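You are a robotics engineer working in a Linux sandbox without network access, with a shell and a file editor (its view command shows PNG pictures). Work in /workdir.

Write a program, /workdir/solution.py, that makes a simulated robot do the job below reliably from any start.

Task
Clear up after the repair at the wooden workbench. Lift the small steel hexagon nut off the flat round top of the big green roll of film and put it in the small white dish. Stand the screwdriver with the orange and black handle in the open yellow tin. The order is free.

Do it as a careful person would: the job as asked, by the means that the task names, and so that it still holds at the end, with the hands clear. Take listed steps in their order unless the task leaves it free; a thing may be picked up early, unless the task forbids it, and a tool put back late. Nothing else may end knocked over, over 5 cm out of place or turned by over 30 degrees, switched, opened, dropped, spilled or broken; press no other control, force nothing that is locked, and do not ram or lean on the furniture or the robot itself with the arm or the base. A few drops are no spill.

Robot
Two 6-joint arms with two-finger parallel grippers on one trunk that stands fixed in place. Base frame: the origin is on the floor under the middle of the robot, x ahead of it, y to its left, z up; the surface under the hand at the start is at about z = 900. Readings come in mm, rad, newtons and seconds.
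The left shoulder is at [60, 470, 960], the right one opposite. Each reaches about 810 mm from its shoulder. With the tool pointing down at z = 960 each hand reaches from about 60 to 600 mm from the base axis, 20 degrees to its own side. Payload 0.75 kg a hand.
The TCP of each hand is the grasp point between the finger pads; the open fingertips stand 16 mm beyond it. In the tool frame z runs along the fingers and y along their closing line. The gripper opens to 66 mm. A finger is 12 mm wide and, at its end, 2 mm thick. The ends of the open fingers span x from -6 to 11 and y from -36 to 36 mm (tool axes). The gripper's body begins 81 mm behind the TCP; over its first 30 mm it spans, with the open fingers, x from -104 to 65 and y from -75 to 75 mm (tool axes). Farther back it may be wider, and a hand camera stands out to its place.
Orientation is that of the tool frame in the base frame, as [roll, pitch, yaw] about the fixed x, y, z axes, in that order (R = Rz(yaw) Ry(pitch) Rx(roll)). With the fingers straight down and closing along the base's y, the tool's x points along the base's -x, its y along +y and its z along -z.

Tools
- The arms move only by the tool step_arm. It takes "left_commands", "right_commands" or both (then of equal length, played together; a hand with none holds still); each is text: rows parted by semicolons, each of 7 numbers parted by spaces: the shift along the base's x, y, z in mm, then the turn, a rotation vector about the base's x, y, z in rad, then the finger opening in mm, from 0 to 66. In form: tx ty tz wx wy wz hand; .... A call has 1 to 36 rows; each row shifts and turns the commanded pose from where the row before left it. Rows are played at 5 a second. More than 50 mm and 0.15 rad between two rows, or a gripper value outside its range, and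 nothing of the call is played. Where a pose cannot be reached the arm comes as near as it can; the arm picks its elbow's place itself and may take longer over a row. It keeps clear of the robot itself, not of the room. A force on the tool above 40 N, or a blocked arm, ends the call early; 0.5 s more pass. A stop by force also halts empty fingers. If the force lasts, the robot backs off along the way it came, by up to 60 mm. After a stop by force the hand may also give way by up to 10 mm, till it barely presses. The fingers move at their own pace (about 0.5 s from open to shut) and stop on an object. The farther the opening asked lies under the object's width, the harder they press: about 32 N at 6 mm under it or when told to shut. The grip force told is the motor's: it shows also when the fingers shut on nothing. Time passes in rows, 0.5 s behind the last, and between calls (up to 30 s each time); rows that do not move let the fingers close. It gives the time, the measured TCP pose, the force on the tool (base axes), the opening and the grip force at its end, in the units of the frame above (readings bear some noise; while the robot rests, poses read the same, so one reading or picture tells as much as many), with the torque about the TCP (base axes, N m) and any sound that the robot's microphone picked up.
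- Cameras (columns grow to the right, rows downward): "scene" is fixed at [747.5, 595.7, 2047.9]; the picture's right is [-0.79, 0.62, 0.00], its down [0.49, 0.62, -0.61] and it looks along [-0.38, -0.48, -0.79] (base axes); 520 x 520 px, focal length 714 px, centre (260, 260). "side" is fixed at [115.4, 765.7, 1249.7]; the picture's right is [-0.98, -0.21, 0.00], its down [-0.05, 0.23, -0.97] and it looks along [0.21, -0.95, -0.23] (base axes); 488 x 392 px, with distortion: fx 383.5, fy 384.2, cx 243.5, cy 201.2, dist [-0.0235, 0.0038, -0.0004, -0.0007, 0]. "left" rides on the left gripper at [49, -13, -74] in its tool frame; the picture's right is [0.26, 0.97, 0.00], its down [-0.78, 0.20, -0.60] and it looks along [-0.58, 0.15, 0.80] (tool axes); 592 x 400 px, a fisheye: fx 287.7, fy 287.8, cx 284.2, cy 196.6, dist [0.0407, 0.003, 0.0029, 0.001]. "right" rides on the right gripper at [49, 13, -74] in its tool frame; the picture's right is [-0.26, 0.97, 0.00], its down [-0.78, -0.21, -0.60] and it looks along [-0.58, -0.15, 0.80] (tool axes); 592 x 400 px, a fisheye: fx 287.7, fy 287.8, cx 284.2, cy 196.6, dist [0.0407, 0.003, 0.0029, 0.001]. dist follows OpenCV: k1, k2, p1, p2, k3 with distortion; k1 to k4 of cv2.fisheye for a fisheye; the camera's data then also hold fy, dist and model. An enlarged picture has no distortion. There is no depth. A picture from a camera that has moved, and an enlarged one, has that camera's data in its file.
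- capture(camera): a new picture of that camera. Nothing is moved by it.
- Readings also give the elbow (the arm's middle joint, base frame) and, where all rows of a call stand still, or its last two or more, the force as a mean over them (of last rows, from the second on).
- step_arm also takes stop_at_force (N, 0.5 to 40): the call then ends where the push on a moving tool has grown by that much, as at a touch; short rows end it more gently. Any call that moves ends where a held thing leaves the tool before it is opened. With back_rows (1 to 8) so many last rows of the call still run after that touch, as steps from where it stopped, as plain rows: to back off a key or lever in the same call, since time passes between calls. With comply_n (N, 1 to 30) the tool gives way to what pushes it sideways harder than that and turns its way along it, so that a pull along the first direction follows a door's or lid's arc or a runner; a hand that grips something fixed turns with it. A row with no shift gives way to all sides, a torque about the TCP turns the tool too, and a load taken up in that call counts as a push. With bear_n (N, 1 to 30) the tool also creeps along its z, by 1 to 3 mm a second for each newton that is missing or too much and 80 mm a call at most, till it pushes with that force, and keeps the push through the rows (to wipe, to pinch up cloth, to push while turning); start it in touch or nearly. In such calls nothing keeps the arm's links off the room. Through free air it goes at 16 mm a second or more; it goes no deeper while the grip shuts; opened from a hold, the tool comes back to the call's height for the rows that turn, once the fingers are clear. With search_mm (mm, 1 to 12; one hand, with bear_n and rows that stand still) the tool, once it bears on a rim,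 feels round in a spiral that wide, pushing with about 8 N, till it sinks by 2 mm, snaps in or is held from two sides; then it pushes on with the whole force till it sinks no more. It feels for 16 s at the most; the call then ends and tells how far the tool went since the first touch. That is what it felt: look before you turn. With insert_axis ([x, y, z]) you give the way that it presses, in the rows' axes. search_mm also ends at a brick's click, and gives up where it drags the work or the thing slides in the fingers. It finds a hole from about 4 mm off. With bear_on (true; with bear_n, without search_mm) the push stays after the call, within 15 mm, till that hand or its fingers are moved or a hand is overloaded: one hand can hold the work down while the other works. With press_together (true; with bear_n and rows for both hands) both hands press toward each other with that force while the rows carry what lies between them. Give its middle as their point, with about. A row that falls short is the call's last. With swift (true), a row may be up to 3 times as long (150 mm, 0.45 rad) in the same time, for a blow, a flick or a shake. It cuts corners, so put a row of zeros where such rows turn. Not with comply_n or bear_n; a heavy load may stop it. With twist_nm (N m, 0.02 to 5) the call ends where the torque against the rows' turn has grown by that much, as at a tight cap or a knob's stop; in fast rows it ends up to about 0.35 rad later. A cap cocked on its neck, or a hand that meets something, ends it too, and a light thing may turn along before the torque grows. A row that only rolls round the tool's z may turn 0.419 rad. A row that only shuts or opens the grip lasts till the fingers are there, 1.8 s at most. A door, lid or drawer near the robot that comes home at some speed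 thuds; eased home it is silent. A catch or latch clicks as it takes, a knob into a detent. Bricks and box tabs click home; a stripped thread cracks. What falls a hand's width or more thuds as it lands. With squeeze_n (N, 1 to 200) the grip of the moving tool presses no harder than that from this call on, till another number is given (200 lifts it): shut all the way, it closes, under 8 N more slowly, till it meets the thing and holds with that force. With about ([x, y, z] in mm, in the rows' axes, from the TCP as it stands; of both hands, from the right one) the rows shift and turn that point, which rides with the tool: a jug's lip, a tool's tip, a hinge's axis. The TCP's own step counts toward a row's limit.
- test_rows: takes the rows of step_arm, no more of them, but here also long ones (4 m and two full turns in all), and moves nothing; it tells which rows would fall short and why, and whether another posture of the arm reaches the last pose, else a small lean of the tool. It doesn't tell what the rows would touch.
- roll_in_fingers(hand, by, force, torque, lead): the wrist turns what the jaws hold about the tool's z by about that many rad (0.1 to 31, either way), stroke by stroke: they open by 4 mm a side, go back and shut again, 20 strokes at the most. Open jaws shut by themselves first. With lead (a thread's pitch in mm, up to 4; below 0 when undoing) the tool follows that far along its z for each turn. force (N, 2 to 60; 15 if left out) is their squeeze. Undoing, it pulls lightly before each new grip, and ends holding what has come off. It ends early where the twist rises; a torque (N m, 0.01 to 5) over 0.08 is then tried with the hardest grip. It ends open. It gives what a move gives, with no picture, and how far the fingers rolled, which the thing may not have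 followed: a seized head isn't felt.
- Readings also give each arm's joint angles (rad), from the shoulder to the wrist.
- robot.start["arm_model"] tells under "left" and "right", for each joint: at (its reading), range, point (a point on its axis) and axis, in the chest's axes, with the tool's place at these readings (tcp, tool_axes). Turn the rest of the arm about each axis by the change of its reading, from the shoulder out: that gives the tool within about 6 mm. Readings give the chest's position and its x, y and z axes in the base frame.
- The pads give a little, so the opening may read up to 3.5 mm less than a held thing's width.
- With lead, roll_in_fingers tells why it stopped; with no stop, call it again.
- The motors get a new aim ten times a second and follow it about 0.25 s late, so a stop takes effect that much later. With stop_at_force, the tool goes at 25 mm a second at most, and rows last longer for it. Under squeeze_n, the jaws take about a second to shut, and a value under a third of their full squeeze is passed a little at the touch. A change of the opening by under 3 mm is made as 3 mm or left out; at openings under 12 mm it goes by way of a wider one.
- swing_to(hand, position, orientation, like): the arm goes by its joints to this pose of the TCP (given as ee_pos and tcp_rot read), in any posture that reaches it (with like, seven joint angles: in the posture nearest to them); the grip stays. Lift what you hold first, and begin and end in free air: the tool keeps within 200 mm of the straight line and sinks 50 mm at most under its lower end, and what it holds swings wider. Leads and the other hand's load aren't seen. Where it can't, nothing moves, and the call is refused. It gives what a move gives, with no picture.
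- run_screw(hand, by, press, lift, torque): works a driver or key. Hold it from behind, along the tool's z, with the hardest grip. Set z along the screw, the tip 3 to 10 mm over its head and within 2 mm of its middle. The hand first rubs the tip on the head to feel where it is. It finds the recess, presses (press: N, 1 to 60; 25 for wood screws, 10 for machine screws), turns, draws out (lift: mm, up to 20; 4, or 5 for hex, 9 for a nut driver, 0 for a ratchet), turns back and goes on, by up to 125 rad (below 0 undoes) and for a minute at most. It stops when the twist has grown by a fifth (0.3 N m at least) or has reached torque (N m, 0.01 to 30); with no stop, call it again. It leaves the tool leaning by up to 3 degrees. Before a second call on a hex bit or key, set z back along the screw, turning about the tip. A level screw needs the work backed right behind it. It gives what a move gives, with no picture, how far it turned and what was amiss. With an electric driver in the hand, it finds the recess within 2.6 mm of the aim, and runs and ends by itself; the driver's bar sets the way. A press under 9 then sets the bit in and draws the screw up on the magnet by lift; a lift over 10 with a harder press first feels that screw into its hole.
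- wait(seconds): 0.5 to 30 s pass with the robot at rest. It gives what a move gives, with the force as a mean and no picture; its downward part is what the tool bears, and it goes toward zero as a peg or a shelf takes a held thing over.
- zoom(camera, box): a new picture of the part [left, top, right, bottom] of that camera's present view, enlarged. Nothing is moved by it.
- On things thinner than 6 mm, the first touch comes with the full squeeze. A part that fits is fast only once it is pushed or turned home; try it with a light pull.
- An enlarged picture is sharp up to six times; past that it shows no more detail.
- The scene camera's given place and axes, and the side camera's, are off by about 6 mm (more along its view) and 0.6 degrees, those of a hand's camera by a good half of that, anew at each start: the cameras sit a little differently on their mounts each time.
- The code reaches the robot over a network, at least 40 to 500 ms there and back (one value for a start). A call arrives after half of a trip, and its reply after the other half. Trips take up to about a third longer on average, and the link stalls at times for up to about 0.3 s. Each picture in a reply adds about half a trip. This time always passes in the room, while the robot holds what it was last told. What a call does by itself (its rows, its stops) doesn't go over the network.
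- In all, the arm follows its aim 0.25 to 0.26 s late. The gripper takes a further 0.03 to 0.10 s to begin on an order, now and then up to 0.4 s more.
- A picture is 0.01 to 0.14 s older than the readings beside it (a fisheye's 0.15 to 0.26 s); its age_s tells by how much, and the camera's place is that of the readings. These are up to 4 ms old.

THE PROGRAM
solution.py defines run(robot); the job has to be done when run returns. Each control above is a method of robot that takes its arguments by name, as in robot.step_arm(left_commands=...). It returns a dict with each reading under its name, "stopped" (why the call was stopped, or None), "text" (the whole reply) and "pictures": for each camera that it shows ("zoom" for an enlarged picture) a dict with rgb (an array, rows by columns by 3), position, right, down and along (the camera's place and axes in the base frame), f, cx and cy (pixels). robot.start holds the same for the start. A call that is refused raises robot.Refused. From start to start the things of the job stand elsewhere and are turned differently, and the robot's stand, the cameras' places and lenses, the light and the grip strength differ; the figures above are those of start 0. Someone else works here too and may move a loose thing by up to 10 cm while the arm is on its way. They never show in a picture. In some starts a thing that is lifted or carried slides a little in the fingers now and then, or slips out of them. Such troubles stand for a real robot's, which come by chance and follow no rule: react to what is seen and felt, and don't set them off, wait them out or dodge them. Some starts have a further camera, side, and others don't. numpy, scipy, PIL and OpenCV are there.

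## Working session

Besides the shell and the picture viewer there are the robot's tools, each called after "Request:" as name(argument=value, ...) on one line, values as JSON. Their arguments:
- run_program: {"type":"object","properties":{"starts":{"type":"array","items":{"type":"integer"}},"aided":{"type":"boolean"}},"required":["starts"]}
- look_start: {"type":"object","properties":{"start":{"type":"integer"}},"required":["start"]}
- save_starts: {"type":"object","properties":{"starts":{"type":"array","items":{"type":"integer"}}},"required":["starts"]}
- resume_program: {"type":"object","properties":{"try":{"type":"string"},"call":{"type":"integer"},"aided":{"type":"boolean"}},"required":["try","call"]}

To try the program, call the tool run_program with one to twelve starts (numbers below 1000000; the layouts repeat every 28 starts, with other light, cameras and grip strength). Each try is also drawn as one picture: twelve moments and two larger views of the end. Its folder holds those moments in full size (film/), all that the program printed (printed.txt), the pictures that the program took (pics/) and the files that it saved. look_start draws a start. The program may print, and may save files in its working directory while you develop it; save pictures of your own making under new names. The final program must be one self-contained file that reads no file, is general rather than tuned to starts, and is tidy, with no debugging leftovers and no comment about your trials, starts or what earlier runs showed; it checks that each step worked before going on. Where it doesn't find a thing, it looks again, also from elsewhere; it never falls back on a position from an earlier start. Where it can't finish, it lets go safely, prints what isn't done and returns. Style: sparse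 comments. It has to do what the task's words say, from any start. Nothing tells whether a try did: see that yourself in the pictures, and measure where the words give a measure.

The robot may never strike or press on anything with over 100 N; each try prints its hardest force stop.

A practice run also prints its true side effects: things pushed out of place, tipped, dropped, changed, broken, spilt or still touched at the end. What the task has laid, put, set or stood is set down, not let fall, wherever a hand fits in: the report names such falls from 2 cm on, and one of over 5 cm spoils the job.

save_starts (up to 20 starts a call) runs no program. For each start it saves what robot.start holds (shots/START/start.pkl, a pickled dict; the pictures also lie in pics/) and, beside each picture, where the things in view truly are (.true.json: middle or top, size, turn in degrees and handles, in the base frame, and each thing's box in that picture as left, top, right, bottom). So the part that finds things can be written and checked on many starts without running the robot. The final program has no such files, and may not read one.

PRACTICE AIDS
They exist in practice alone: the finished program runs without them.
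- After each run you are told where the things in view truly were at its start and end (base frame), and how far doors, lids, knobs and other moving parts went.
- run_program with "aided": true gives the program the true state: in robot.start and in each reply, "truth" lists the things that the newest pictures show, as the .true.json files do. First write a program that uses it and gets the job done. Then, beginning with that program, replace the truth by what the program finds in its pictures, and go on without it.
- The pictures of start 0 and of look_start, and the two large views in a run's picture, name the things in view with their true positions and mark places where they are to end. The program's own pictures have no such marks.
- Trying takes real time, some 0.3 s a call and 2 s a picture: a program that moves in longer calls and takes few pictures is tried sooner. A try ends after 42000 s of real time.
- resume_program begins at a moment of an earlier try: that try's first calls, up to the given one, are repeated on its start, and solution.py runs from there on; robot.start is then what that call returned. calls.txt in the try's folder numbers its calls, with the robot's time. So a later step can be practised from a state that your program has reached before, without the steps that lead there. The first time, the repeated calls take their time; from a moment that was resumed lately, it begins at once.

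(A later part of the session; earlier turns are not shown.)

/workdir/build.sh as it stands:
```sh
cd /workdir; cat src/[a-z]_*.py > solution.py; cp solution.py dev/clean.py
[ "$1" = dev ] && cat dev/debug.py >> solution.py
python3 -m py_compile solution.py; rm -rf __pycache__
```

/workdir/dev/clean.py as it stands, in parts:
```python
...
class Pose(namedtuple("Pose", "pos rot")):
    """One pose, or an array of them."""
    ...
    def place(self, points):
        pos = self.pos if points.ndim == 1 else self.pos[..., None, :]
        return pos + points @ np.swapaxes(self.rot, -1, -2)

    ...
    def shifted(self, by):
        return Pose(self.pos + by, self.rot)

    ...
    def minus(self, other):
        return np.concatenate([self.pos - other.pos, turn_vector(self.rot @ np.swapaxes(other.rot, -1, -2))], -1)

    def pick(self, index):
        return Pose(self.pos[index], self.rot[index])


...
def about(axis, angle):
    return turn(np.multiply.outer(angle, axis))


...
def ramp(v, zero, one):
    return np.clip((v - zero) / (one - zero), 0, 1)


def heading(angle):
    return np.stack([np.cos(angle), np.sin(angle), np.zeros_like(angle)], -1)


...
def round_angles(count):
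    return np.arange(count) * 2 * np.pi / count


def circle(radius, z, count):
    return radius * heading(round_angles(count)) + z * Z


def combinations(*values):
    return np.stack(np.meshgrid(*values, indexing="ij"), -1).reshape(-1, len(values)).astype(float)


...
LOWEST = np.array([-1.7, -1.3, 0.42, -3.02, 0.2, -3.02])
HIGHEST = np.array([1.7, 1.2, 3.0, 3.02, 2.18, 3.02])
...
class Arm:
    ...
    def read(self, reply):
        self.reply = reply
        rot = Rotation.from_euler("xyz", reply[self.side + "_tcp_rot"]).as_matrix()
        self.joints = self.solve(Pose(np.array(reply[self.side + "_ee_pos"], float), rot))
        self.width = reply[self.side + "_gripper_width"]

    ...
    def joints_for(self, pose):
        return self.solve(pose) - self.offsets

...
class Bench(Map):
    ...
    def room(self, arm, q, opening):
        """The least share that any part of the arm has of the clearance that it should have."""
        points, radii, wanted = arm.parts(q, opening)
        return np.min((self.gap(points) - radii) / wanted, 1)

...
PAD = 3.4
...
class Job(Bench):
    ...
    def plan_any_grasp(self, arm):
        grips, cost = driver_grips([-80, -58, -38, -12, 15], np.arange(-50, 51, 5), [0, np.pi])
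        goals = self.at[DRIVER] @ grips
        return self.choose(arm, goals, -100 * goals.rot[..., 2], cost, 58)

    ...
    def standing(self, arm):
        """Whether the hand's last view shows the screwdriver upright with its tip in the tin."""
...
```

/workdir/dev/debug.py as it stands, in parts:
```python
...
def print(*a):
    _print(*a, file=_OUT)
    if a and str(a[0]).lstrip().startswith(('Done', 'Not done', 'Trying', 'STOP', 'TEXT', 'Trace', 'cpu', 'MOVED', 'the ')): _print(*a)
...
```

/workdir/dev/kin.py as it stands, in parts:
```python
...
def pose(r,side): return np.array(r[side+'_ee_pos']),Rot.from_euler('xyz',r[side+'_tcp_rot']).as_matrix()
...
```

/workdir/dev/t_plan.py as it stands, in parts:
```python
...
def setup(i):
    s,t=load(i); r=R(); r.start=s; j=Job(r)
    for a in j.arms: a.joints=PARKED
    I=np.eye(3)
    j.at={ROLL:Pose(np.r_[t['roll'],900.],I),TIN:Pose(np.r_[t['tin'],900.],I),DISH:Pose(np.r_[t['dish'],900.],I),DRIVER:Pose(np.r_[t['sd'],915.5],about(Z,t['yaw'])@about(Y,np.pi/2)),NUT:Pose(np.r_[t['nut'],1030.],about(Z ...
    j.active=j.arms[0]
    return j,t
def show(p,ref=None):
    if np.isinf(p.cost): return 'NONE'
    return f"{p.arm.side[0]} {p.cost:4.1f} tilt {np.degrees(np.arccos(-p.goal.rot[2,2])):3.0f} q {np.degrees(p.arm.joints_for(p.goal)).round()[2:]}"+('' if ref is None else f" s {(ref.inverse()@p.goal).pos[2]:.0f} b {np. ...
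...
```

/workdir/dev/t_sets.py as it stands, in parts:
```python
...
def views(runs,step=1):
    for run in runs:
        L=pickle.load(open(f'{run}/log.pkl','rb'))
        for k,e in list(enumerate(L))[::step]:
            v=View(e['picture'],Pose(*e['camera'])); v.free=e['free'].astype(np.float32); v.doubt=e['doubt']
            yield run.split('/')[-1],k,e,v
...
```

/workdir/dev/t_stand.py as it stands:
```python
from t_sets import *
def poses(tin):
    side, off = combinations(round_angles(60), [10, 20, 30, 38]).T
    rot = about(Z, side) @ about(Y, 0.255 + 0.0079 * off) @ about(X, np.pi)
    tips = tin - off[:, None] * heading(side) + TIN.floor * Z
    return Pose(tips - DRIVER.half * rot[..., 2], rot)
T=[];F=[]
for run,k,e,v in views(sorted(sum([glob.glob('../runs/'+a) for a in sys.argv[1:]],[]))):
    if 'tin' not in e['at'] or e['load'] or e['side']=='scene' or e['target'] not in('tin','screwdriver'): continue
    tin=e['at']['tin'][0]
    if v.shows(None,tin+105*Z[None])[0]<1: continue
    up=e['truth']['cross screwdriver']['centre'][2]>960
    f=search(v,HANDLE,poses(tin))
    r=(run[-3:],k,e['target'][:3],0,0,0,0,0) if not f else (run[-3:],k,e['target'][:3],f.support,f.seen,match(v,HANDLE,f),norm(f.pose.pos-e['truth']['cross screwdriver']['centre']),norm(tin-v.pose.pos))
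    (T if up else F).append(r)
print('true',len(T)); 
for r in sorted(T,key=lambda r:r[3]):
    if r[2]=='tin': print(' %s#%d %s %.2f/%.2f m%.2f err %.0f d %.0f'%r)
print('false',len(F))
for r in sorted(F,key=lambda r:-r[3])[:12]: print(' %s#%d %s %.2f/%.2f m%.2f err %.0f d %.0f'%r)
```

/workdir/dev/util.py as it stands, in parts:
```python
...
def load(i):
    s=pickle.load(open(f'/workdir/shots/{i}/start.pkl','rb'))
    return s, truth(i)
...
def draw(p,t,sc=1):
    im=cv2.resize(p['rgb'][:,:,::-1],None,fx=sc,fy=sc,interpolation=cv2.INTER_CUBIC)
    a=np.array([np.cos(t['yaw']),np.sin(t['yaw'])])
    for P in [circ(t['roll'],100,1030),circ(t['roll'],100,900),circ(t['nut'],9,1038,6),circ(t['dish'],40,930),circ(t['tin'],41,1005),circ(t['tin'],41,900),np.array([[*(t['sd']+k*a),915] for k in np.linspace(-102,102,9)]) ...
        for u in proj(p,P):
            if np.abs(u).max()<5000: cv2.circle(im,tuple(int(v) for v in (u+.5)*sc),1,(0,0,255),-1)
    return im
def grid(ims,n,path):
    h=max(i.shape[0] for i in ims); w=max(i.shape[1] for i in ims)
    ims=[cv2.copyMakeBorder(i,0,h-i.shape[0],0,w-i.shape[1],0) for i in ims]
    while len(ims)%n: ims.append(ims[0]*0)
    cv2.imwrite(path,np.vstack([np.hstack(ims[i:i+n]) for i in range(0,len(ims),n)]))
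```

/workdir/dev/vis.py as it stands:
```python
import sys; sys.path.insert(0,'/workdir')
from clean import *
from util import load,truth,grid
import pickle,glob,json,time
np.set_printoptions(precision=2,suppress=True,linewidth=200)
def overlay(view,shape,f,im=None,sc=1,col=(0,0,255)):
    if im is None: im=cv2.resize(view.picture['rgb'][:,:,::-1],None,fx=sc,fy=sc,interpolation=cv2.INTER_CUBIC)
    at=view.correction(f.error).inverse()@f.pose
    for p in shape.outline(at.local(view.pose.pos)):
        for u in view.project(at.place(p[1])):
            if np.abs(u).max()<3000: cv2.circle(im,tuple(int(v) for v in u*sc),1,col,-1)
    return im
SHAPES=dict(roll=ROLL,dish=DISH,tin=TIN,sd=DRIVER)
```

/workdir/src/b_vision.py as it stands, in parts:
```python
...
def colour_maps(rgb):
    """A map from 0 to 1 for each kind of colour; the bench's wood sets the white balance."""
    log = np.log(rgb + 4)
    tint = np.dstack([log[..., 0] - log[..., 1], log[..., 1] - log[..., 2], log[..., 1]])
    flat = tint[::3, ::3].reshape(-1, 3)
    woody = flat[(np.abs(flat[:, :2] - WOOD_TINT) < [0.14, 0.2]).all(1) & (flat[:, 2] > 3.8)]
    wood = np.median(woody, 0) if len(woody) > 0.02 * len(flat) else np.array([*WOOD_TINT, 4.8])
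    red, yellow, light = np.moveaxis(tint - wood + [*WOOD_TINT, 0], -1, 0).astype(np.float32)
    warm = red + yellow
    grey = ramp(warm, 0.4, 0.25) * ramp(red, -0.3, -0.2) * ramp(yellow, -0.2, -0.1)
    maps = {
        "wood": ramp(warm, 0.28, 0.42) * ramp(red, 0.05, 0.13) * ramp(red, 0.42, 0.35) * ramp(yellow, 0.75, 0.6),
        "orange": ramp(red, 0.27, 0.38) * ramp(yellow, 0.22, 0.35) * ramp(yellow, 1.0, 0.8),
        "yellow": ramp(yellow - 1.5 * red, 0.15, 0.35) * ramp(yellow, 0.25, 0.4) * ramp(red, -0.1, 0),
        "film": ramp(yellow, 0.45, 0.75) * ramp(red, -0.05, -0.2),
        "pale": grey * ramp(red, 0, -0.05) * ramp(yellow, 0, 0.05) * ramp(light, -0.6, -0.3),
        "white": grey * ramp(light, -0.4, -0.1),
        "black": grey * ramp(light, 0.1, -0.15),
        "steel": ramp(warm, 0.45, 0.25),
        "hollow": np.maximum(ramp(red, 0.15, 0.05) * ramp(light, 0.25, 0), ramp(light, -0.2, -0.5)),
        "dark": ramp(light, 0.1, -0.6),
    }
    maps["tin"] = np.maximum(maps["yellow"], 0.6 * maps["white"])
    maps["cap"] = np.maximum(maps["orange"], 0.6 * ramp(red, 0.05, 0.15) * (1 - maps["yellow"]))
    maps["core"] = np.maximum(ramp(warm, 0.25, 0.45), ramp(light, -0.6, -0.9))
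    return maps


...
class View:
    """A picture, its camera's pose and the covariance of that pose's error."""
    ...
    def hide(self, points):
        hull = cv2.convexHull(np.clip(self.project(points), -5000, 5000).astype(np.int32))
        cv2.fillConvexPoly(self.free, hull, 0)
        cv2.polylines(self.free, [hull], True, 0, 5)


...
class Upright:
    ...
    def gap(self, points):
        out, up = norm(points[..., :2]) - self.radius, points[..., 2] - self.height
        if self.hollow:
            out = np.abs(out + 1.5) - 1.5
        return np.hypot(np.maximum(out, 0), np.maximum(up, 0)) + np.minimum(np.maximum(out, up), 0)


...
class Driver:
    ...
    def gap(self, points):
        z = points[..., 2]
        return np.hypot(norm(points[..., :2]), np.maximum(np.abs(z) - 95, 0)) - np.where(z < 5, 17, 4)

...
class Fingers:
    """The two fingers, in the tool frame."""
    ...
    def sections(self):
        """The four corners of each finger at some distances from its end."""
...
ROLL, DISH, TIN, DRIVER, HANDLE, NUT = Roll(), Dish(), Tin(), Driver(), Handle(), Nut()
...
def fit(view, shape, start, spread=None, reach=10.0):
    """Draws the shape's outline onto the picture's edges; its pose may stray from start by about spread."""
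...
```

View /tmp/show.jpg

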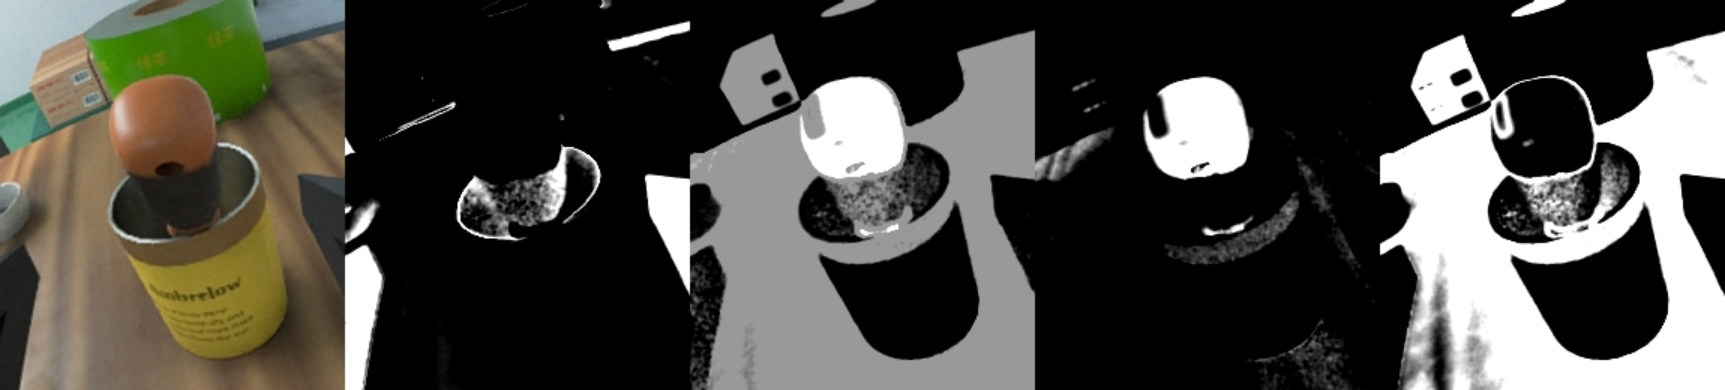

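```bash
cd /workdir && python3 - <<'E'
p='src/b_vision.py'; s=open(p).read()
s=s.replace('''"black": grey * ramp(light, 0.1, -0.15),''','''"black": np.maximum(grey * ramp(light, 0.1, -0.15), ramp(warm, 0.6, 0.45) * ramp(light, -0.6, -0.9)),''')
open(p,'w').write(s)
E
sh build.sh; cd dev; python3 t_stand.py '016_start3' '017*' | head -19; python3 t_plan.py
```

```text
true 41
 rt5#35 tin 0.57/1.00 m0.87 err 4 d 297
 rt9#45 tin 0.62/1.00 m0.94 err 5 d 287
 rt5#78 tin 0.70/0.86 m0.86 err 7 d 354
 rt5#92 tin 0.70/0.87 m0.87 err 8 d 355
 rt5#120 tin 0.70/0.87 m0.85 err 8 d 354
 rt5#37 tin 0.71/0.84 m0.86 err 7 d 353
 rt5#64 tin 0.72/0.88 m0.85 err 7 d 355
 rt5#106 tin 0.72/0.88 m0.86 err 7 d 355
 rt5#50 tin 0.74/0.88 m0.84 err 7 d 355
 rt2#93 tin 0.78/1.00 m0.70 err 9 d 317
 rt6#53 tin 0.87/0.85 m0.87 err 1 d 295
 rt4#45 tin 0.89/1.00 m0.92 err 8 d 260
 rt0#35 tin 0.91/1.00 m0.79 err 9 d 247
 rt1#45 tin 0.92/1.00 m0.84 err 8 d 259
 rt3#37 tin 0.94/1.00 m0.92 err 7 d 257
false 34
 rt7#24 scr 0.23/0.57 m0.48 err 283 d 339
 rt5#20 tin 0.13/1.00 m0.42 err 123 d 350
 0 nut l  0.6 tilt  15 q [  75.  -14.   84. -114.] | dish l  0.4 tilt   0 q [122.   0.  63.  -0.] | sd r  4.5 tilt  25 q [  43.  -13.   67. -107.] s -38 b -20 | tin r  1.2 tilt  90 q [82. 97. 76. 63.] 0.1
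 1 nut l  1.1 tilt  25 q [  59.  -22.   83. -118.] | dish l  0.9 tilt   0 q [101.   0.  67.  -6.] | sd r  1.2 tilt  13 q [  56.   -4.   72. -122.] s -53 b -10 | tin r  0.4 tilt  80 q [98. 90. 68. 63.] 0.1
 2 nut l  1.2 tilt  25 q [  58.  -22.   83. -119.] | dish l  0.9 tilt   0 q [122.  -0.  63.   1.] | sd r  0.7 tilt  20 q [ 67. -20.  72.  75.] s -57 b 20 | tin r  0.3 tilt  90 q [131. 100.  79.  46.] 0.2
 3 nut l  0.6 tilt  15 q [  73.  -13.   84. -121.] | dish l  0.4 tilt nan q [107.  -0.  66.  23.] | sd l  0.9 tilt  20 q [94. -7. 48. 18.] s -57 b 20 | tin l  0.6 tilt  88 q [ 66. 110.  35.  74.] 0.1
 4 nut l  1.9 tilt  30 q [ 60.  12.  66. 156.] | dish l  1.3 tilt   0 q [80.  0. 75. -2.] | sd r  1.2 tilt  10 q [ 71.   6.  69. 145.] s -54 b -10 | tin r  0.5 tilt  83 q [ 75. -98.  45. -61.] 0.1
 5 nut l  1.6 tilt  30 q [  58.  -25.   77. -123.] | dish l  1.3 tilt   0 q [66. -0. 81.  3.] | sd r  1.1 tilt  31 q [ 62. -30.  66.  56.] s -59 b 30 | tin r  0.4 tilt  80 q [104.  97.  56.  59.] 0.1
 6 nut l  1.5 tilt  30 q [  59.  -25.   77. -122.] | dish l  1.2 tilt   0 q [92.  0. 71. -3.] | sd r  0.8 tilt  30 q [ 54. -10.  54.  20.] s -58 b 30 | tin r  0.3 tilt  80 q [118.  87.  77.  58.] 0.1
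 7 nut l  0.7 tilt  15 q [ 66.  14.  87. 115.] | dish l  0.4 tilt   0 q [119.  -0.  63.   5.] | sd l  3.9 tilt  31 q [ 49.  27.  68. -45.] s -59 b 30 | tin l  0.4 tilt  80 q [ 82. -95.  48. -69.] 0.1
 8 nut l  2.5 tilt  35 q [ 51.  11.  62. 161.] | dish l  3.3 tilt  24 q [ 83.  19.  54. 131.] | sd NONE
        any NONE / NONE 0.1
 9 nut l  1.9 tilt  30 q [ 61.  12.  65. 156.] | dish l  1.2 tilt   0 q [98.  0. 69. -3.] | sd r  0.7 tilt  20 q [ 93.  15.  52. -43.] s -57 b 20 | tin r  0.4 tilt  90 q [ 94. 123.  47.  47.] 0.1
10 nut l  1.9 tilt  30 q [ 48.  13.  71. 154.] | dish l  3.3 tilt  16 q [ 60.  13.  73. 125.] | sd r  2.1 tilt  13 q [  63.  -12.   84. -113.] s -40 b -10 | tin r  0.3 tilt  80 q [102.  84.  80.  64.] 0.1
11 nut l  1.4 tilt  25 q [ 59.  21.  81. 123.] | dish l  1.4 tilt   8 q [ 61.   6.  77. 128.] | sd NONE
        any l 10.3 tilt  50 q [ 33.  43.  58. -73.] s 19 b -50 / r  3.1 tilt  31 q [  48.  -19.   60. -125.] s -5 b -30 0.1
12 nut l  0.7 tilt  15 q [  73.  -13.   84. -121.] | dish l  0.5 tilt nan q [102.  -0.  67.  22.] | sd r  2.2 tilt  10 q [ 59.   3.  73. 162.] s -41 b -10 | tin r  0.3 tilt  80 q [92. 85. 78. 65.] 0.1
13 nut l  1.0 tilt  25 q [  62.  -22.   81. -120.] | dish l  1.0 tilt   0 q [79. -0. 75.  4.] | sd r  1.4 tilt  41 q [108.  49.  36. -66.] s -61 b 40 | tin r  0.3 tilt  70 q [116.  76.  72.  65.] 0.1
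14 nut l  1.0 tilt  25 q [  64.  -21.   80. -120.] | dish l  1.0 tilt   0 q [99. -0. 68. 57.] | sd r  1.7 tilt  19 q [ 96. -20.  72. -15.] s -53 b -10 | tin r  0.3 tilt  80 q [110.  91.  68.  61.] 0.2
15 nut l  1.5 tilt  30 q [  58.  -25.   77. -123.] | dish l  1.3 tilt   0 q [68.  0. 80. -2.] | sd r  0.7 tilt  20 q [ 62. -19.  73.  71.] s -57 b 20 | tin r  0.3 tilt  90 q [120.  94.  85.  50.] 0.2
16 nut l  1.5 tilt  30 q [  59.  -25.   77. -122.] | dish l  1.4 tilt   0 q [71. -0. 79. 74.] | sd r  0.9 tilt  21 q [ 69. -15.  61.  21.] s -58 b 20 | tin r  0.3 tilt  90 q [101.  97.  79.  59.] 0.1
17 nut l  0.6 tilt  15 q [  74.  -14.   85. -114.] | dish l  0.4 tilt   0 q [101.   0.  67.  -5.] | sd l  1.2 tilt  21 q [50. -7. 66. 43.] s -58 b 20 | tin l  0.6 tilt  89 q [  99. -132.   40.  -32.] 0.1
18 nut l  1.6 tilt  30 q [ 54.  16.  70. 146.] | dish l  1.4 tilt   0 q [64.  0. 81. -5.] | sd r  0.6 tilt  10 q [119.   7.  54. -38.] s -56 b 10 | tin r  0.4 tilt  60 q [81. 62. 64. 91.] 0.2
19 nut l  0.8 tilt  20 q [  63.  -17.   83. -124.] | dish l  0.7 tilt   0 q [92. -0. 70. 36.] | sd r  2.7 tilt  25 q [ 47.  21.  71. -96.] s -59 b 20 | tin r  0.3 tilt  90 q [111.  96.  81.  53.] 0.1
20 nut l  0.8 tilt  20 q [ 63.  17.  84. 120.] | dish l  2.1 tilt   8 q [102.   7.  61. 131.] | sd l  5.8 tilt  25 q [ 29. -16.  75.  79.] s -59 b 20 | tin l  0.4 tilt  89 q [ 108. -128.   48.  -34.] 0.1
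21 nut l  1.2 tilt  30 q [  61.  -27.   79. -116.] | dish l  1.3 tilt   0 q [90. -0. 71. 42.] | sd r  5.3 tilt  25 q [  41.  -11.   66. -114.] s -38 b -20 | tin r  1.2 tilt  90 q [93. 93. 85. 59.] 0.1
22 nut l  1.7 tilt  30 q [ 51.  16.  72. 146.] | dish l  1.2 tilt   0 q [98.  0. 69. -6.] | sd r  0.7 tilt  10 q [ 94. -10.  66.  76.] s -56 b 10 | tin r  0.4 tilt  60 q [ 84. -63.  65. -89.] 0.2
23 nut l  0.7 tilt  15 q [ 68.  14.  87. 115.] | dish l  0.4 tilt   0 q [118.   0.  63. -36.] | sd r  1.5 tilt  13 q [ 72. -12.  72. -71.] s -40 b -10 | tin r  0.3 tilt  80 q [108.  80.  87.  56.] 0.1
24 nut l  2.0 tilt  35 q [ 55.  17.  63. 150.] | dish l  1.5 tilt   8 q [ 68.  -7.  83. -65.] | sd r  1.3 tilt  13 q [57. -0. 71. 39.] s -56 b 10 | tin r  0.3 tilt  60 q [98. 61. 83. 71.] 0.1
25 nut l  0.8 tilt  20 q [  67.  -18.   85. -112.] | dish l  0.7 tilt   0 q [86. -0. 73.  2.] | sd NONE
        any l  2.2 tilt  31 q [54. 29. 69. 94.] s -31 b -30 / r  3.3 tilt  35 q [  47.  -22.   55. -140.] s -6 b -35 0.1
26 nut l  1.3 tilt  25 q [ 61.  21.  80. 124.] | dish l  1.8 tilt   8 q [ 95.   8.  66. 110.] | sd r  1.5 tilt  13 q [ 59.   5.  71. 118.] s -53 b -10 | tin r  0.7 tilt  88 q [ 72. 102.  53.  51.] 0.1
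27 nut l  0.8 tilt  20 q [  67.  -19.   85. -112.] | dish l  0.6 tilt   0 q [103.   0.  67.  -5.] | sd r  2.5 tilt  19 q [  49.    5.   68. -136.] s -40 b -10 | tin r  0.4 tilt  80 q [81. 99. 43. 69.] 0.1/workdir/dev/t_plan.py:12: RuntimeWarning: invalid value encountered in arccos
  return f"{p.arm.side[0]} {p.cost:4.1f} tilt {np.degrees(np.arccos(-p.goal.rot[2,2])):3.0f} q {np.degrees(p.arm.joints_for(p.goal)).round()[2:]}"+('' if ref is None else f" s {(ref.inverse()@p.goal).pos[2]:.0f} b {np.degrees(np.arcsin((ref.inverse()@p.goal).rot[2,2])):.0f}")
```

```bash
cd /workdir/dev
python3 - <<'E'
from util import *
ims=[]
for i in (8,36,11,25,20,21):
    s,t=load(i); ims.append(draw(s['pictures']['scene'],t,1))
grid(ims,3,'/tmp/show.jpg')
s,t=load(8)
for k,v in t['all'].items(): print(k,{a:b for a,b in v.items() if a in('centre','size','yaw','top')})
print(s['arm_model']['right'])
E
```

```text
nut {'centre': [594.0, 130.0, 1034.0], 'size': [19.0, 16.0, 8.0], 'yaw': -90.0}
oven dish {'top': [499.0, 167.0, 904.0], 'size': [52.0, 52.0], 'yaw': 167.0}
cross screwdriver {'centre': [665.0, -94.0, 915.0], 'size': [204.0, 34.0, 31.0], 'yaw': -99.0}
tea tin {'centre': [548.0, -187.0, 952.0], 'size': [82.0, 82.0, 105.0], 'yaw': 74.0}
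{'at': [1.04126, 0.32917, 0.0, 0.65223, 0.00017, 2.17102, 1.03987], 'range': [[-3.05433, 3.05433], [-1.81514, 1.22173], [0.0, 0.0], [0.03491, 3.10669], [-3.05433, 3.05433], [-1.8326, 2.19911], [-3.05433, 3.05433]], 'point': [[60.0, -470.0, -48.0], [60.0, -470.0, 0.0], [60.0, -470.0, 0.0], [137.4, -337.7, 264.6], [221.4, -194.2, 375.8], [263.4, -122.5, 431.4], [262.8, -123.4, 326.7]], 'axis': [[0.0, 0.0, 1.0], [-0.8631, 0.5051, 0.0], [0.0, 0.0, 0.0], [-0.8631, 0.5051, 0.0], [0.4199, 0.7174, 0.5559], [-0.8631, 0.505, 0.0002], [-0.0056, -0.0092, -0.9999]], 'slides': [False, False, False, False, False, False, False], 'tcp': [262.4, -124.3, 231.7], 'tool_axes': [[-1.0, -0.0008, 0.0048], [-0.0008, 1.0, -0.0092], [-0.0048, -0.0092, -0.9999]]}
```

View /tmp/show.jpg

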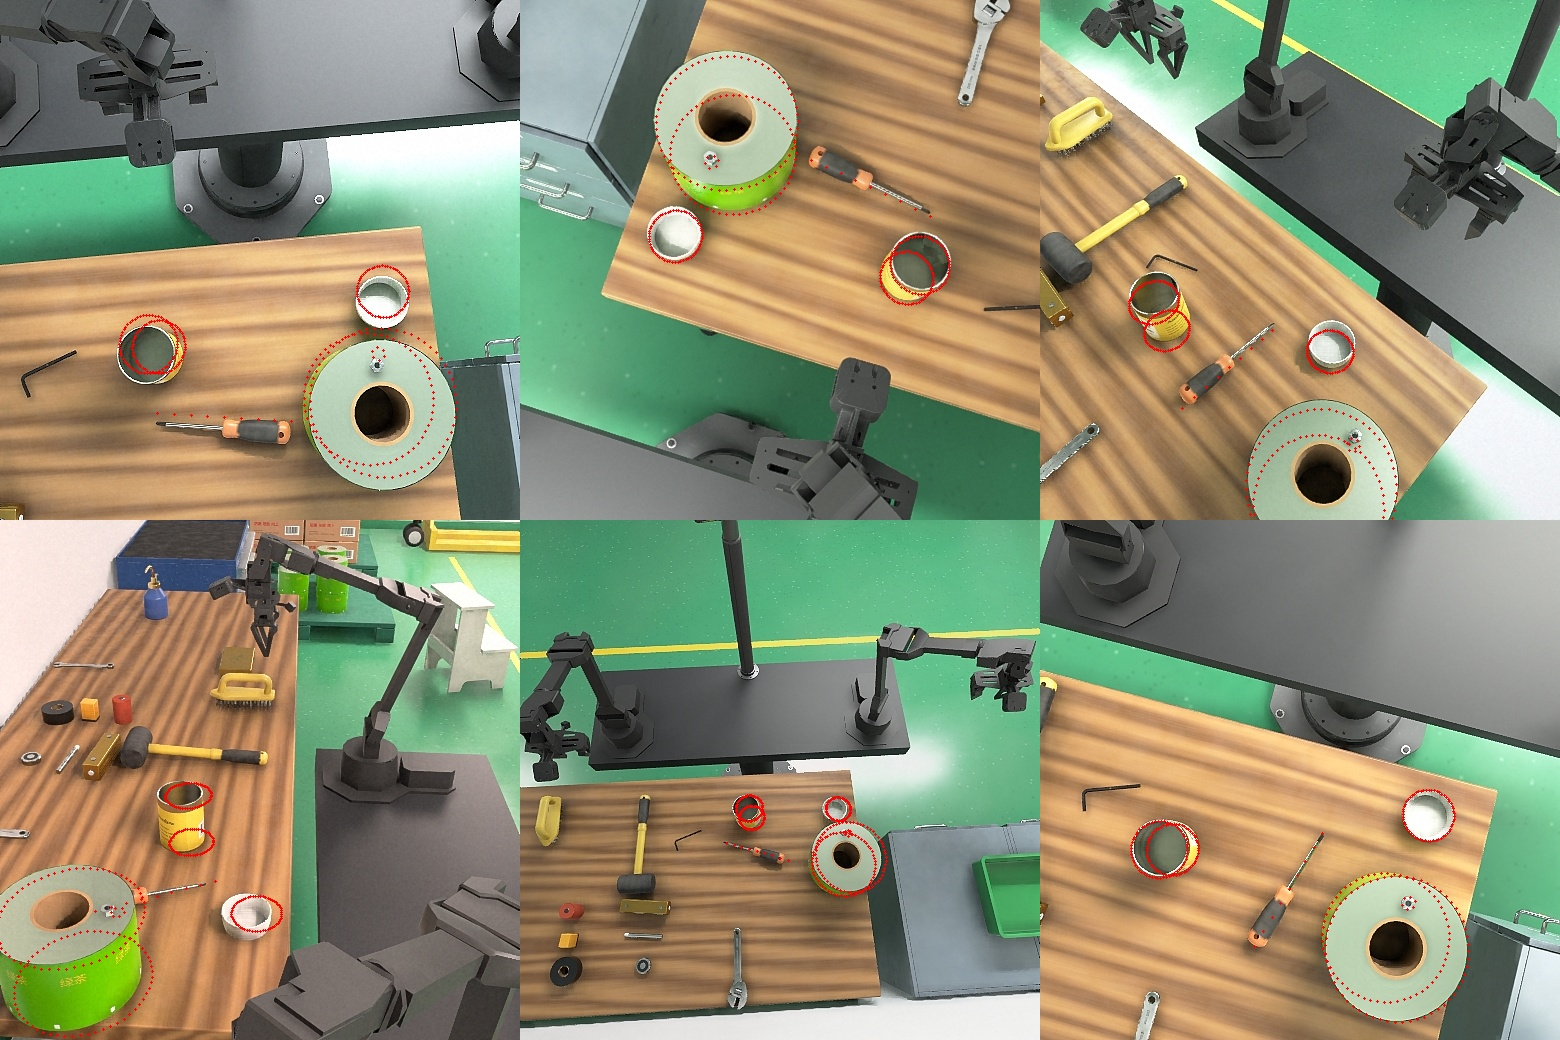

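```bash
cd /workdir/dev; cat > t_8b.py <<'E'
from t_plan import *
j,t=setup(int(sys.argv[1])); arm=j.arms[1]
dense=np.vstack([combinations(np.linspace(-40,35,6),np.linspace(-75,75,13),[-81,-96,-111,-125]),combinations([-104,-87,-70],[-30,0,30],[-95,-120,-150]),combinations([50,65],[-25,0,25],[-66,-85]),*[circle(38,z,8) for z in(-150,-175,-200)]])
for s in (-12,12,30,50,70,85,95):
  for maxskew in (0,15,30):
    w=24 if s>0 else 48
    pitch,roll,flip,skew=combinations(np.radians(np.arange(-70,71,5)),np.radians(np.arange(-40,41,5)),[0,np.pi],np.radians(np.unique([-maxskew,0,maxskew]))).T
    rot=about(Z, roll) @ about(Y, np.pi / 2 - pitch) @ about(Z, flip+skew)
    pos=s*Z-PAD*rot[...,0]-10*rot[...,2]
    G=j.at[DRIVER]@Pose(pos,rot); q=arm.joints_for(G); m=np.minimum(q-LOWEST,HIGHEST-q).min(1); ok=np.flatnonzero(m>0.04)
    if not len(ok): continue
    P=G.pick(ok).place(dense); g=j.gap(P); room=g.min(1)
    for k in np.argsort(-room)[:1]:
        i=ok[k]; print('s',s,'n',len(ok),'gap %.0f'%room[k],'pitch/roll/flip/skew',np.degrees([pitch[i],roll[i],flip[i],skew[i]]).round(),'q',np.degrees(q[i]).round(),'worst',dense[np.argmin(g[k])].round(),P[k,np.argmin(g[k])].round())
E
python3 t_8b.py 8
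```

```text
s -12 n 102 gap 5 pitch/roll/flip/skew [-20.  40. 180.   0.] q [ 36.  55.  37. -15.  45. -46.] worst [  35.   38. -125.] [ 553. -141.  980.]
s -12 n 308 gap 6 pitch/roll/flip/skew [-20.  40. 180.  15.] q [ 36.  55.  37. -15.  46. -31.] worst [ 65.  25. -85.] [ 579. -152.  944.]
s -12 n 306 gap 7 pitch/roll/flip/skew [-20.  40. 180.  30.] q [ 36.  56.  37. -15.  46. -16.] worst [  38.    0. -150.] [ 552. -148. 1012.]
s 12 n 136 gap 3 pitch/roll/flip/skew [-10.  40. 180.   0.] q [ 37.  57.  33. -24.  56. -40.] worst [ 65.  25. -85.] [ 580. -171.  963.]
s 12 n 409 gap 3 pitch/roll/flip/skew [-10.  40. 180.   0.] q [ 37.  57.  33. -24.  56. -40.] worst [ 65.  25. -85.] [ 580. -171.  963.]
s 12 n 405 gap 3 pitch/roll/flip/skew [-10.  40. 180.   0.] q [ 37.  57.  33. -24.  56. -40.] worst [ 65.  25. -85.] [ 580. -171.  963.]
s 30 n 163 gap -1 pitch/roll/flip/skew [-20.  25.   0.   0.] q [ 29.  56.  31.   1.  61. 124.] worst [   5.  -62. -111.] [ 550. -147.  993.]
s 30 n 488 gap 0 pitch/roll/flip/skew [ -5.  40. 180.  15.] q [ 37.  57.  32. -28.  60. -23.] worst [  35.   12. -125.] [ 555. -146. 1004.]
s 30 n 481 gap -0 pitch/roll/flip/skew [-45.  20. 180.  30.] q [ 22.  51.  47.  40.  49. -56.] worst [-10.  75. -96.] [ 563. -149.  999.]
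s 50 n 191 gap -0 pitch/roll/flip/skew [-45.   5. 180.   0.] q [ 18.  61.  27.  40.  70. -72.] worst [   5.   75. -125.] [ 560. -226. 1003.]
s 50 n 569 gap 0 pitch/roll/flip/skew [-45.   5.   0.  15.] q [ 18.  59.  31.  41.  68. 121.] worst [-40. -62. -96.] [ 567. -223.  966.]
s 50 n 564 gap 0 pitch/roll/flip/skew [ -5.  35. 180.  30.] q [ 35.  55.  34. -22.  63. -13.] worst [ 35.  25. -96.] [ 564. -153.  979.]
s 70 n 219 gap 1 pitch/roll/flip/skew [ 0. 40.  0.  0.] q [ 35.  49.  48. -32.  57. 146.] worst [   5.  -25. -111.] [ 559. -146.  992.]
s 70 n 655 gap 1 pitch/roll/flip/skew [ 0. 40.  0.  0.] q [ 35.  49.  48. -32.  57. 146.] worst [   5.  -25. -111.] [ 559. -146.  992.]
s 70 n 647 gap 1 pitch/roll/flip/skew [ 0. 40.  0.  0.] q [ 35.  49.  48. -32.  57. 146.] worst [   5.  -25. -111.] [ 559. -146.  992.]
s 85 n 240 gap 5 pitch/roll/flip/skew [-55.  -5. 180.   0.] q [ 12.  60.  34.  55.  73. -77.] worst [-40.  75. -81.] [ 578. -217. 1009.]
s 85 n 719 gap 5 pitch/roll/flip/skew [-55.  -5. 180.   0.] q [ 12.  60.  34.  55.  73. -77.] worst [-40.  75. -81.] [ 578. -217. 1009.]
s 85 n 707 gap 8 pitch/roll/flip/skew [-50.  -5. 180. -30.] q [  13.   62.   28.   49.   77. -102.] worst [-40.  75. -81.] [ 561. -234.  981.]
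s 95 n 253 gap 8 pitch/roll/flip/skew [-50.  -5. 180.   0.] q [ 12.  60.  30.  49.  77. -73.] worst [-25.  75. -81.] [ 575. -228. 1002.]
s 95 n 764 gap 11 pitch/roll/flip/skew [-50.  -5. 180.  15.] q [ 12.  61.  30.  49.  77. -58.] worst [-10.  75. -81.] [ 582. -227. 1004.]
s 95 n 749 gap 14 pitch/roll/flip/skew [-50.   0. 180. -30.] q [  13.   55.   42.   49.   70. -111.] worst [ 65.  25. -66.] [ 643. -289.  914.]
```

```bash
cd /workdir/dev; cat > t_8c.py <<'E'
from t_plan import *
j,t=setup(8); arm=j.arms[1]; tin=j.at[TIN]
def anyg(places,skews,opening):
    place,pitch,roll,flip,skew=combinations(places,np.radians(np.arange(-55,56,5)),np.radians([-24,-16,-8,0,8,16,24]),[0,np.pi],skews).T
    rot=about(Z,roll)@about(Y,np.pi/2-pitch)@about(Z,flip+skew)
    pos=np.outer(place,Z)-PAD*rot[...,0]-(6+18*np.abs(roll))[:,None]*rot[...,2]
    G=j.at[DRIVER]@Pose(pos,rot); cost=np.abs(place+58)/30+2*(pitch-.15)**2+12*roll**2+8*skew**2
    q=arm.joints_for(G); ok=np.minimum(q-LOWEST,HIGHEST-q).min(1)>.04
    if not ok.any(): return 'unreach'
    G=G.pick(ok); room=j.room(arm,q[ok],opening); k=np.argmax(np.minimum(room,1)*5-cost[ok]/3)
    return f'room {room[k]:.2f} cost {cost[ok][k]:.1f} s {place[ok][k]} p/r/f/sk {np.degrees([pitch[ok][k],roll[ok][k],flip[ok][k],skew[ok][k]]).round()}'
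for d in [np.zeros(3),np.array([-300,0,0]),*(40*heading(a) for a in np.radians([90,135,180,225,270]))]:
    j.at[TIN]=tin.shifted(d); print(d.round(),show(j.plan_any_grasp(arm),j.at[DRIVER]))
    for pl,op in (([-38,-12],48),([15,30,45],28),([60,75,90],28)): print('     ',anyg(pl,[-.3,0,.3],op))
E
python3 t_8c.py
```

```text
[0. 0. 0.] NONE
      room 0.16 cost 4.5 s -38.0 p/r/f/sk [-45.  24.   0.   0.]
      room 0.16 cost 5.7 s 30.0 p/r/f/sk [-35.  16. 180.  17.]
      room 0.35 cost 7.3 s 90.0 p/r/f/sk [-40.   8.   0.  17.]
[-300    0    0] r  9.5 tilt  52 q [ 41.  46.  53. -86.] s 21 b -50
      room 0.92 cost 5.5 s -12.0 p/r/f/sk [-35.  24.   0.  17.]
      room 1.26 cost 5.0 s 30.0 p/r/f/sk [-35.  16.   0.   0.]
      room 2.01 cost 5.6 s 60.0 p/r/f/sk [-25.  16.   0.   0.]
[ 0. 40.  0.] NONE
      room 0.08 cost 4.9 s -12.0 p/r/f/sk [-55.  16. 180.   0.]
      room 0.26 cost 5.8 s 45.0 p/r/f/sk [-50.   8. 180.   0.]
      room 0.89 cost 7.3 s 90.0 p/r/f/sk [-40.   8. 180. -17.]
[-28.  28.   0.] NONE
      room 0.15 cost 4.8 s -12.0 p/r/f/sk [-35.  24. 180.   0.]
      room 0.51 cost 6.5 s 45.0 p/r/f/sk [-50.   8. 180.  17.]
      room 0.95 cost 6.4 s 90.0 p/r/f/sk [-40.   0.   0.   0.]
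[-40.   0.   0.] NONE
      room 0.16 cost 4.5 s -38.0 p/r/f/sk [-45.  24.   0.   0.]
      room 0.63 cost 5.4 s 45.0 p/r/f/sk [-45.   8. 180.   0.]
      room 0.95 cost 6.4 s 90.0 p/r/f/sk [-40.   0.   0.   0.]
[-28. -28.   0.] NONE
      room 0.63 cost 5.8 s -12.0 p/r/f/sk [-40.  24. 180.  17.]
      room 0.42 cost 6.2 s 15.0 p/r/f/sk [-30.  24. 180.  17.]
      room 0.39 cost 6.7 s 90.0 p/r/f/sk [-45.   0.   0.   0.]
[ -0. -40.   0.] NONE
      room 0.60 cost 4.8 s -12.0 p/r/f/sk [-35.  24. 180.   0.]
      room 0.36 cost 6.2 s 15.0 p/r/f/sk [-30.  24. 180.  17.]
      room 0.17 cost 5.6 s 60.0 p/r/f/sk [-25.  16.   0.   0.]
```

```bash
cd /workdir/dev; cat > t_hold.py <<'E'
from t_sets import *
for run,k,e,v in views(sorted(sum([glob.glob('../runs/'+a) for a in sys.argv[1:]],[]))):
    if not e['load'] or e['load'][0]!='screwdriver': continue
    h=View(e['picture'],Pose(*e['mount']))
    for finger in Fingers(e['width']).sections():
        for i in range(len(finger)-1): h.hide(finger[i:i+2].reshape(-1,3))
    p=Pose(*e['load'][1]); f=fit(h,DRIVER,p,[5,2,5,.1,.2,.1],reach=8); t=fit(v,TIN,Pose(*e['at']['tin']))
    wrong=max(fit(v,TIN,Pose(*e['at']['tin']).shifted(45*heading(a))).support for a in round_angles(6))
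    print(run[-3:],k,e['target'],f'hold {f.support:.2f}/{f.seen:.2f} d',f.pose.minus(p)*[1,1,1,57,57,57],f'| tin {t.support:.2f}/{t.seen:.2f} wrong {wrong:.2f}')
E
python3 t_hold.py 016_start3 '017*'
```

```text
rt3 31 - hold 0.76/0.85 d [ 0.8  0.   0.8  0.4  2.6 -0.2] | tin 0.00/0.00 wrong 0.00
rt3 33 tin hold 0.63/0.86 d [-0.3  0.1 -0.6 -0.1 -1.8 -0.1] | tin 0.77/0.68 wrong 0.00
rt3 34 tin hold 0.63/0.85 d [-0.3  0.   1.   0.4  1.   0.1] | tin 1.00/0.31 wrong 0.00
rt3 35 tin hold 0.64/0.85 d [-0.1 -0.1  0.1  0.1  0.1  0.2] | tin 1.00/0.29 wrong 0.00
rt3 36 tin hold 0.70/0.86 d [ 0.5  0.3 -2.  -0.3 -2.2 -0.3] | tin 1.00/0.29 wrong 0.00
rt0 29 - hold 0.79/0.84 d [-0.6 -1.1  1.9  0.3  1.2 -1.8] | tin 0.00/0.08 wrong 0.00
rt0 31 tin hold 0.71/0.84 d [-0.3  0.  -0.2 -0.6  0.1 -0.2] | tin 0.98/0.56 wrong 0.24
rt0 32 tin hold 0.71/0.84 d [-0.5 -0.2  0.6 -0.6  0.7 -0.1] | tin 0.93/0.18 wrong 0.00
rt0 33 tin hold 0.68/0.84 d [-0.3 -0.   0.3 -0.5  0.3 -0.1] | tin 1.00/0.19 wrong 0.00
rt0 34 tin hold 0.70/0.84 d [-0.2  0.   0.1 -0.3 -0.  -0.1] | tin 0.82/0.21 wrong 0.00
rt1 39 - hold 0.67/0.87 d [-0.3 -0.3  0.2  0.2  1.1 -1. ] | tin 0.00/0.07 wrong 0.00
rt1 41 tin hold 0.67/0.86 d [-0.5 -0.   1.5  0.7  1.3  0.2] | tin 0.90/0.63 wrong 0.15
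rt1 42 tin hold 0.66/0.86 d [-0.4 -0.1  0.8  0.5  0.9  0.2] | tin 0.90/0.42 wrong 0.00
rt1 43 tin hold 0.66/0.86 d [-0.4 -0.2  0.7  0.7  1.   0.3] | tin 1.00/0.33 wrong 0.00
rt1 44 tin hold 0.67/0.86 d [-0.3  0.  -0.1  0.5  0.4  0.1] | tin 0.93/0.29 wrong 0.00
rt2 87 - hold 0.68/0.80 d [ 0.5  0.1  0.2 -0.6  2.3  0.8] | tin 1.00/0.13 wrong 0.42
rt2 89 tin hold 0.62/0.80 d [ 1.   2.3  1.5 -0.3  1.8 -1.7] | tin 0.92/0.32 wrong 0.11
rt2 90 tin hold 0.48/0.78 d [-2.1 -0.8 -0.8 -0.3 -1.8  1. ] | tin 0.94/0.23 wrong 0.15
rt2 91 tin hold 0.41/0.78 d [ 1.   0.6  0.2  0.2  1.  -0.5] | tin 1.00/0.40 wrong 0.00
rt2 92 tin hold 0.42/0.78 d [-1.3 -1.7 -0.5  0.8 -1.5  0.9] | tin 1.00/0.42 wrong 0.00
rt4 39 - hold 0.74/0.85 d [-0.2 -0.6  1.3  0.2  2.7  0.5] | tin 1.00/0.21 wrong 0.00
rt4 41 tin hold 0.59/0.85 d [ 0.   0.4 -0.7  0.7 -1.6 -0.5] | tin 0.78/0.85 wrong 0.12
rt4 42 tin hold 0.60/0.85 d [ 0.1  0.2 -0.6 -0.1 -0.8 -0.2] | tin 0.86/0.44 wrong 0.00
rt4 43 tin hold 0.67/0.85 d [-0.   0.1  0.4  0.4  0.1 -0. ] | tin 0.88/0.33 wrong 0.00
rt4 44 tin hold 0.62/0.85 d [ 0.2 -0.1 -1.1  0.3 -1.4  0.1] | tin 0.94/0.35 wrong 0.00
rt5 29 - hold 0.71/0.82 d [ 0.2  0.4  0.5 -0.5  1.8  0.2] | tin 0.90/0.11 wrong 0.73
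rt5 31 tin hold 0.65/0.82 d [-0.   0.   1.5 -0.2  0.5 -0.4] | tin 0.98/0.65 wrong 0.20
rt5 32 tin hold 0.65/0.82 d [-0.1  0.2 -0.6 -0.1 -0.4 -0.3] | tin 0.96/0.59 wrong 0.21
rt5 33 tin hold 0.61/0.82 d [-0.7 -0.  -0.8 -0.4 -1.  -0.1] | tin 0.95/0.50 wrong 0.32
rt5 34 tin hold 0.55/0.82 d [-0.6 -1.  -1.1 -0.2 -0.9  0.8] | tin 0.95/0.44 wrong 0.33
rt6 47 - hold 0.73/0.82 d [-1.8  0.5  0.5 -0.1  0.4  0.4] | tin 0.00/0.00 wrong 0.00
rt6 49 tin hold 0.73/0.83 d [-0.2  0.8  1.9 -0.8  0.5 -0.3] | tin 1.00/0.67 wrong 0.14
rt6 50 tin hold 0.68/0.84 d [-0.5 -0.8  0.4 -0.9 -0.4  1.1] | tin 0.90/0.44 wrong 0.12
rt6 51 tin hold 0.62/0.81 d [-0.3 -1.5  0.9  0.4  0.   0.5] | tin 1.00/0.52 wrong 0.00
rt6 52 tin hold 0.59/0.80 d [-0.1 -1.1  1.1 -0.1  0.2  0.4] | tin 0.91/0.48 wrong 0.00
rt9 39 - hold 0.75/0.81 d [-0.6  0.1  1.3 -0.2  1.5  0.8] | tin 0.94/0.17 wrong 0.00
rt9 41 tin hold 0.78/0.81 d [-0.8 -0.1  0.4  0.2 -0.4 -0.1] | tin 0.94/0.72 wrong 0.16
rt9 42 tin hold 0.72/0.81 d [-0.4 -0.1  0.5  0.2 -0.2 -0.1] | tin 0.95/0.71 wrong 0.19
rt9 43 tin hold 0.73/0.81 d [-0.5  0.3  0.3  0.2 -0.3 -0.4] | tin 1.00/0.55 wrong 0.31
rt9 44 tin hold 0.65/0.82 d [-0.4  0.   0.4  0.3 -0.3 -0.2] | tin 0.93/0.47 wrong 0.00
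```

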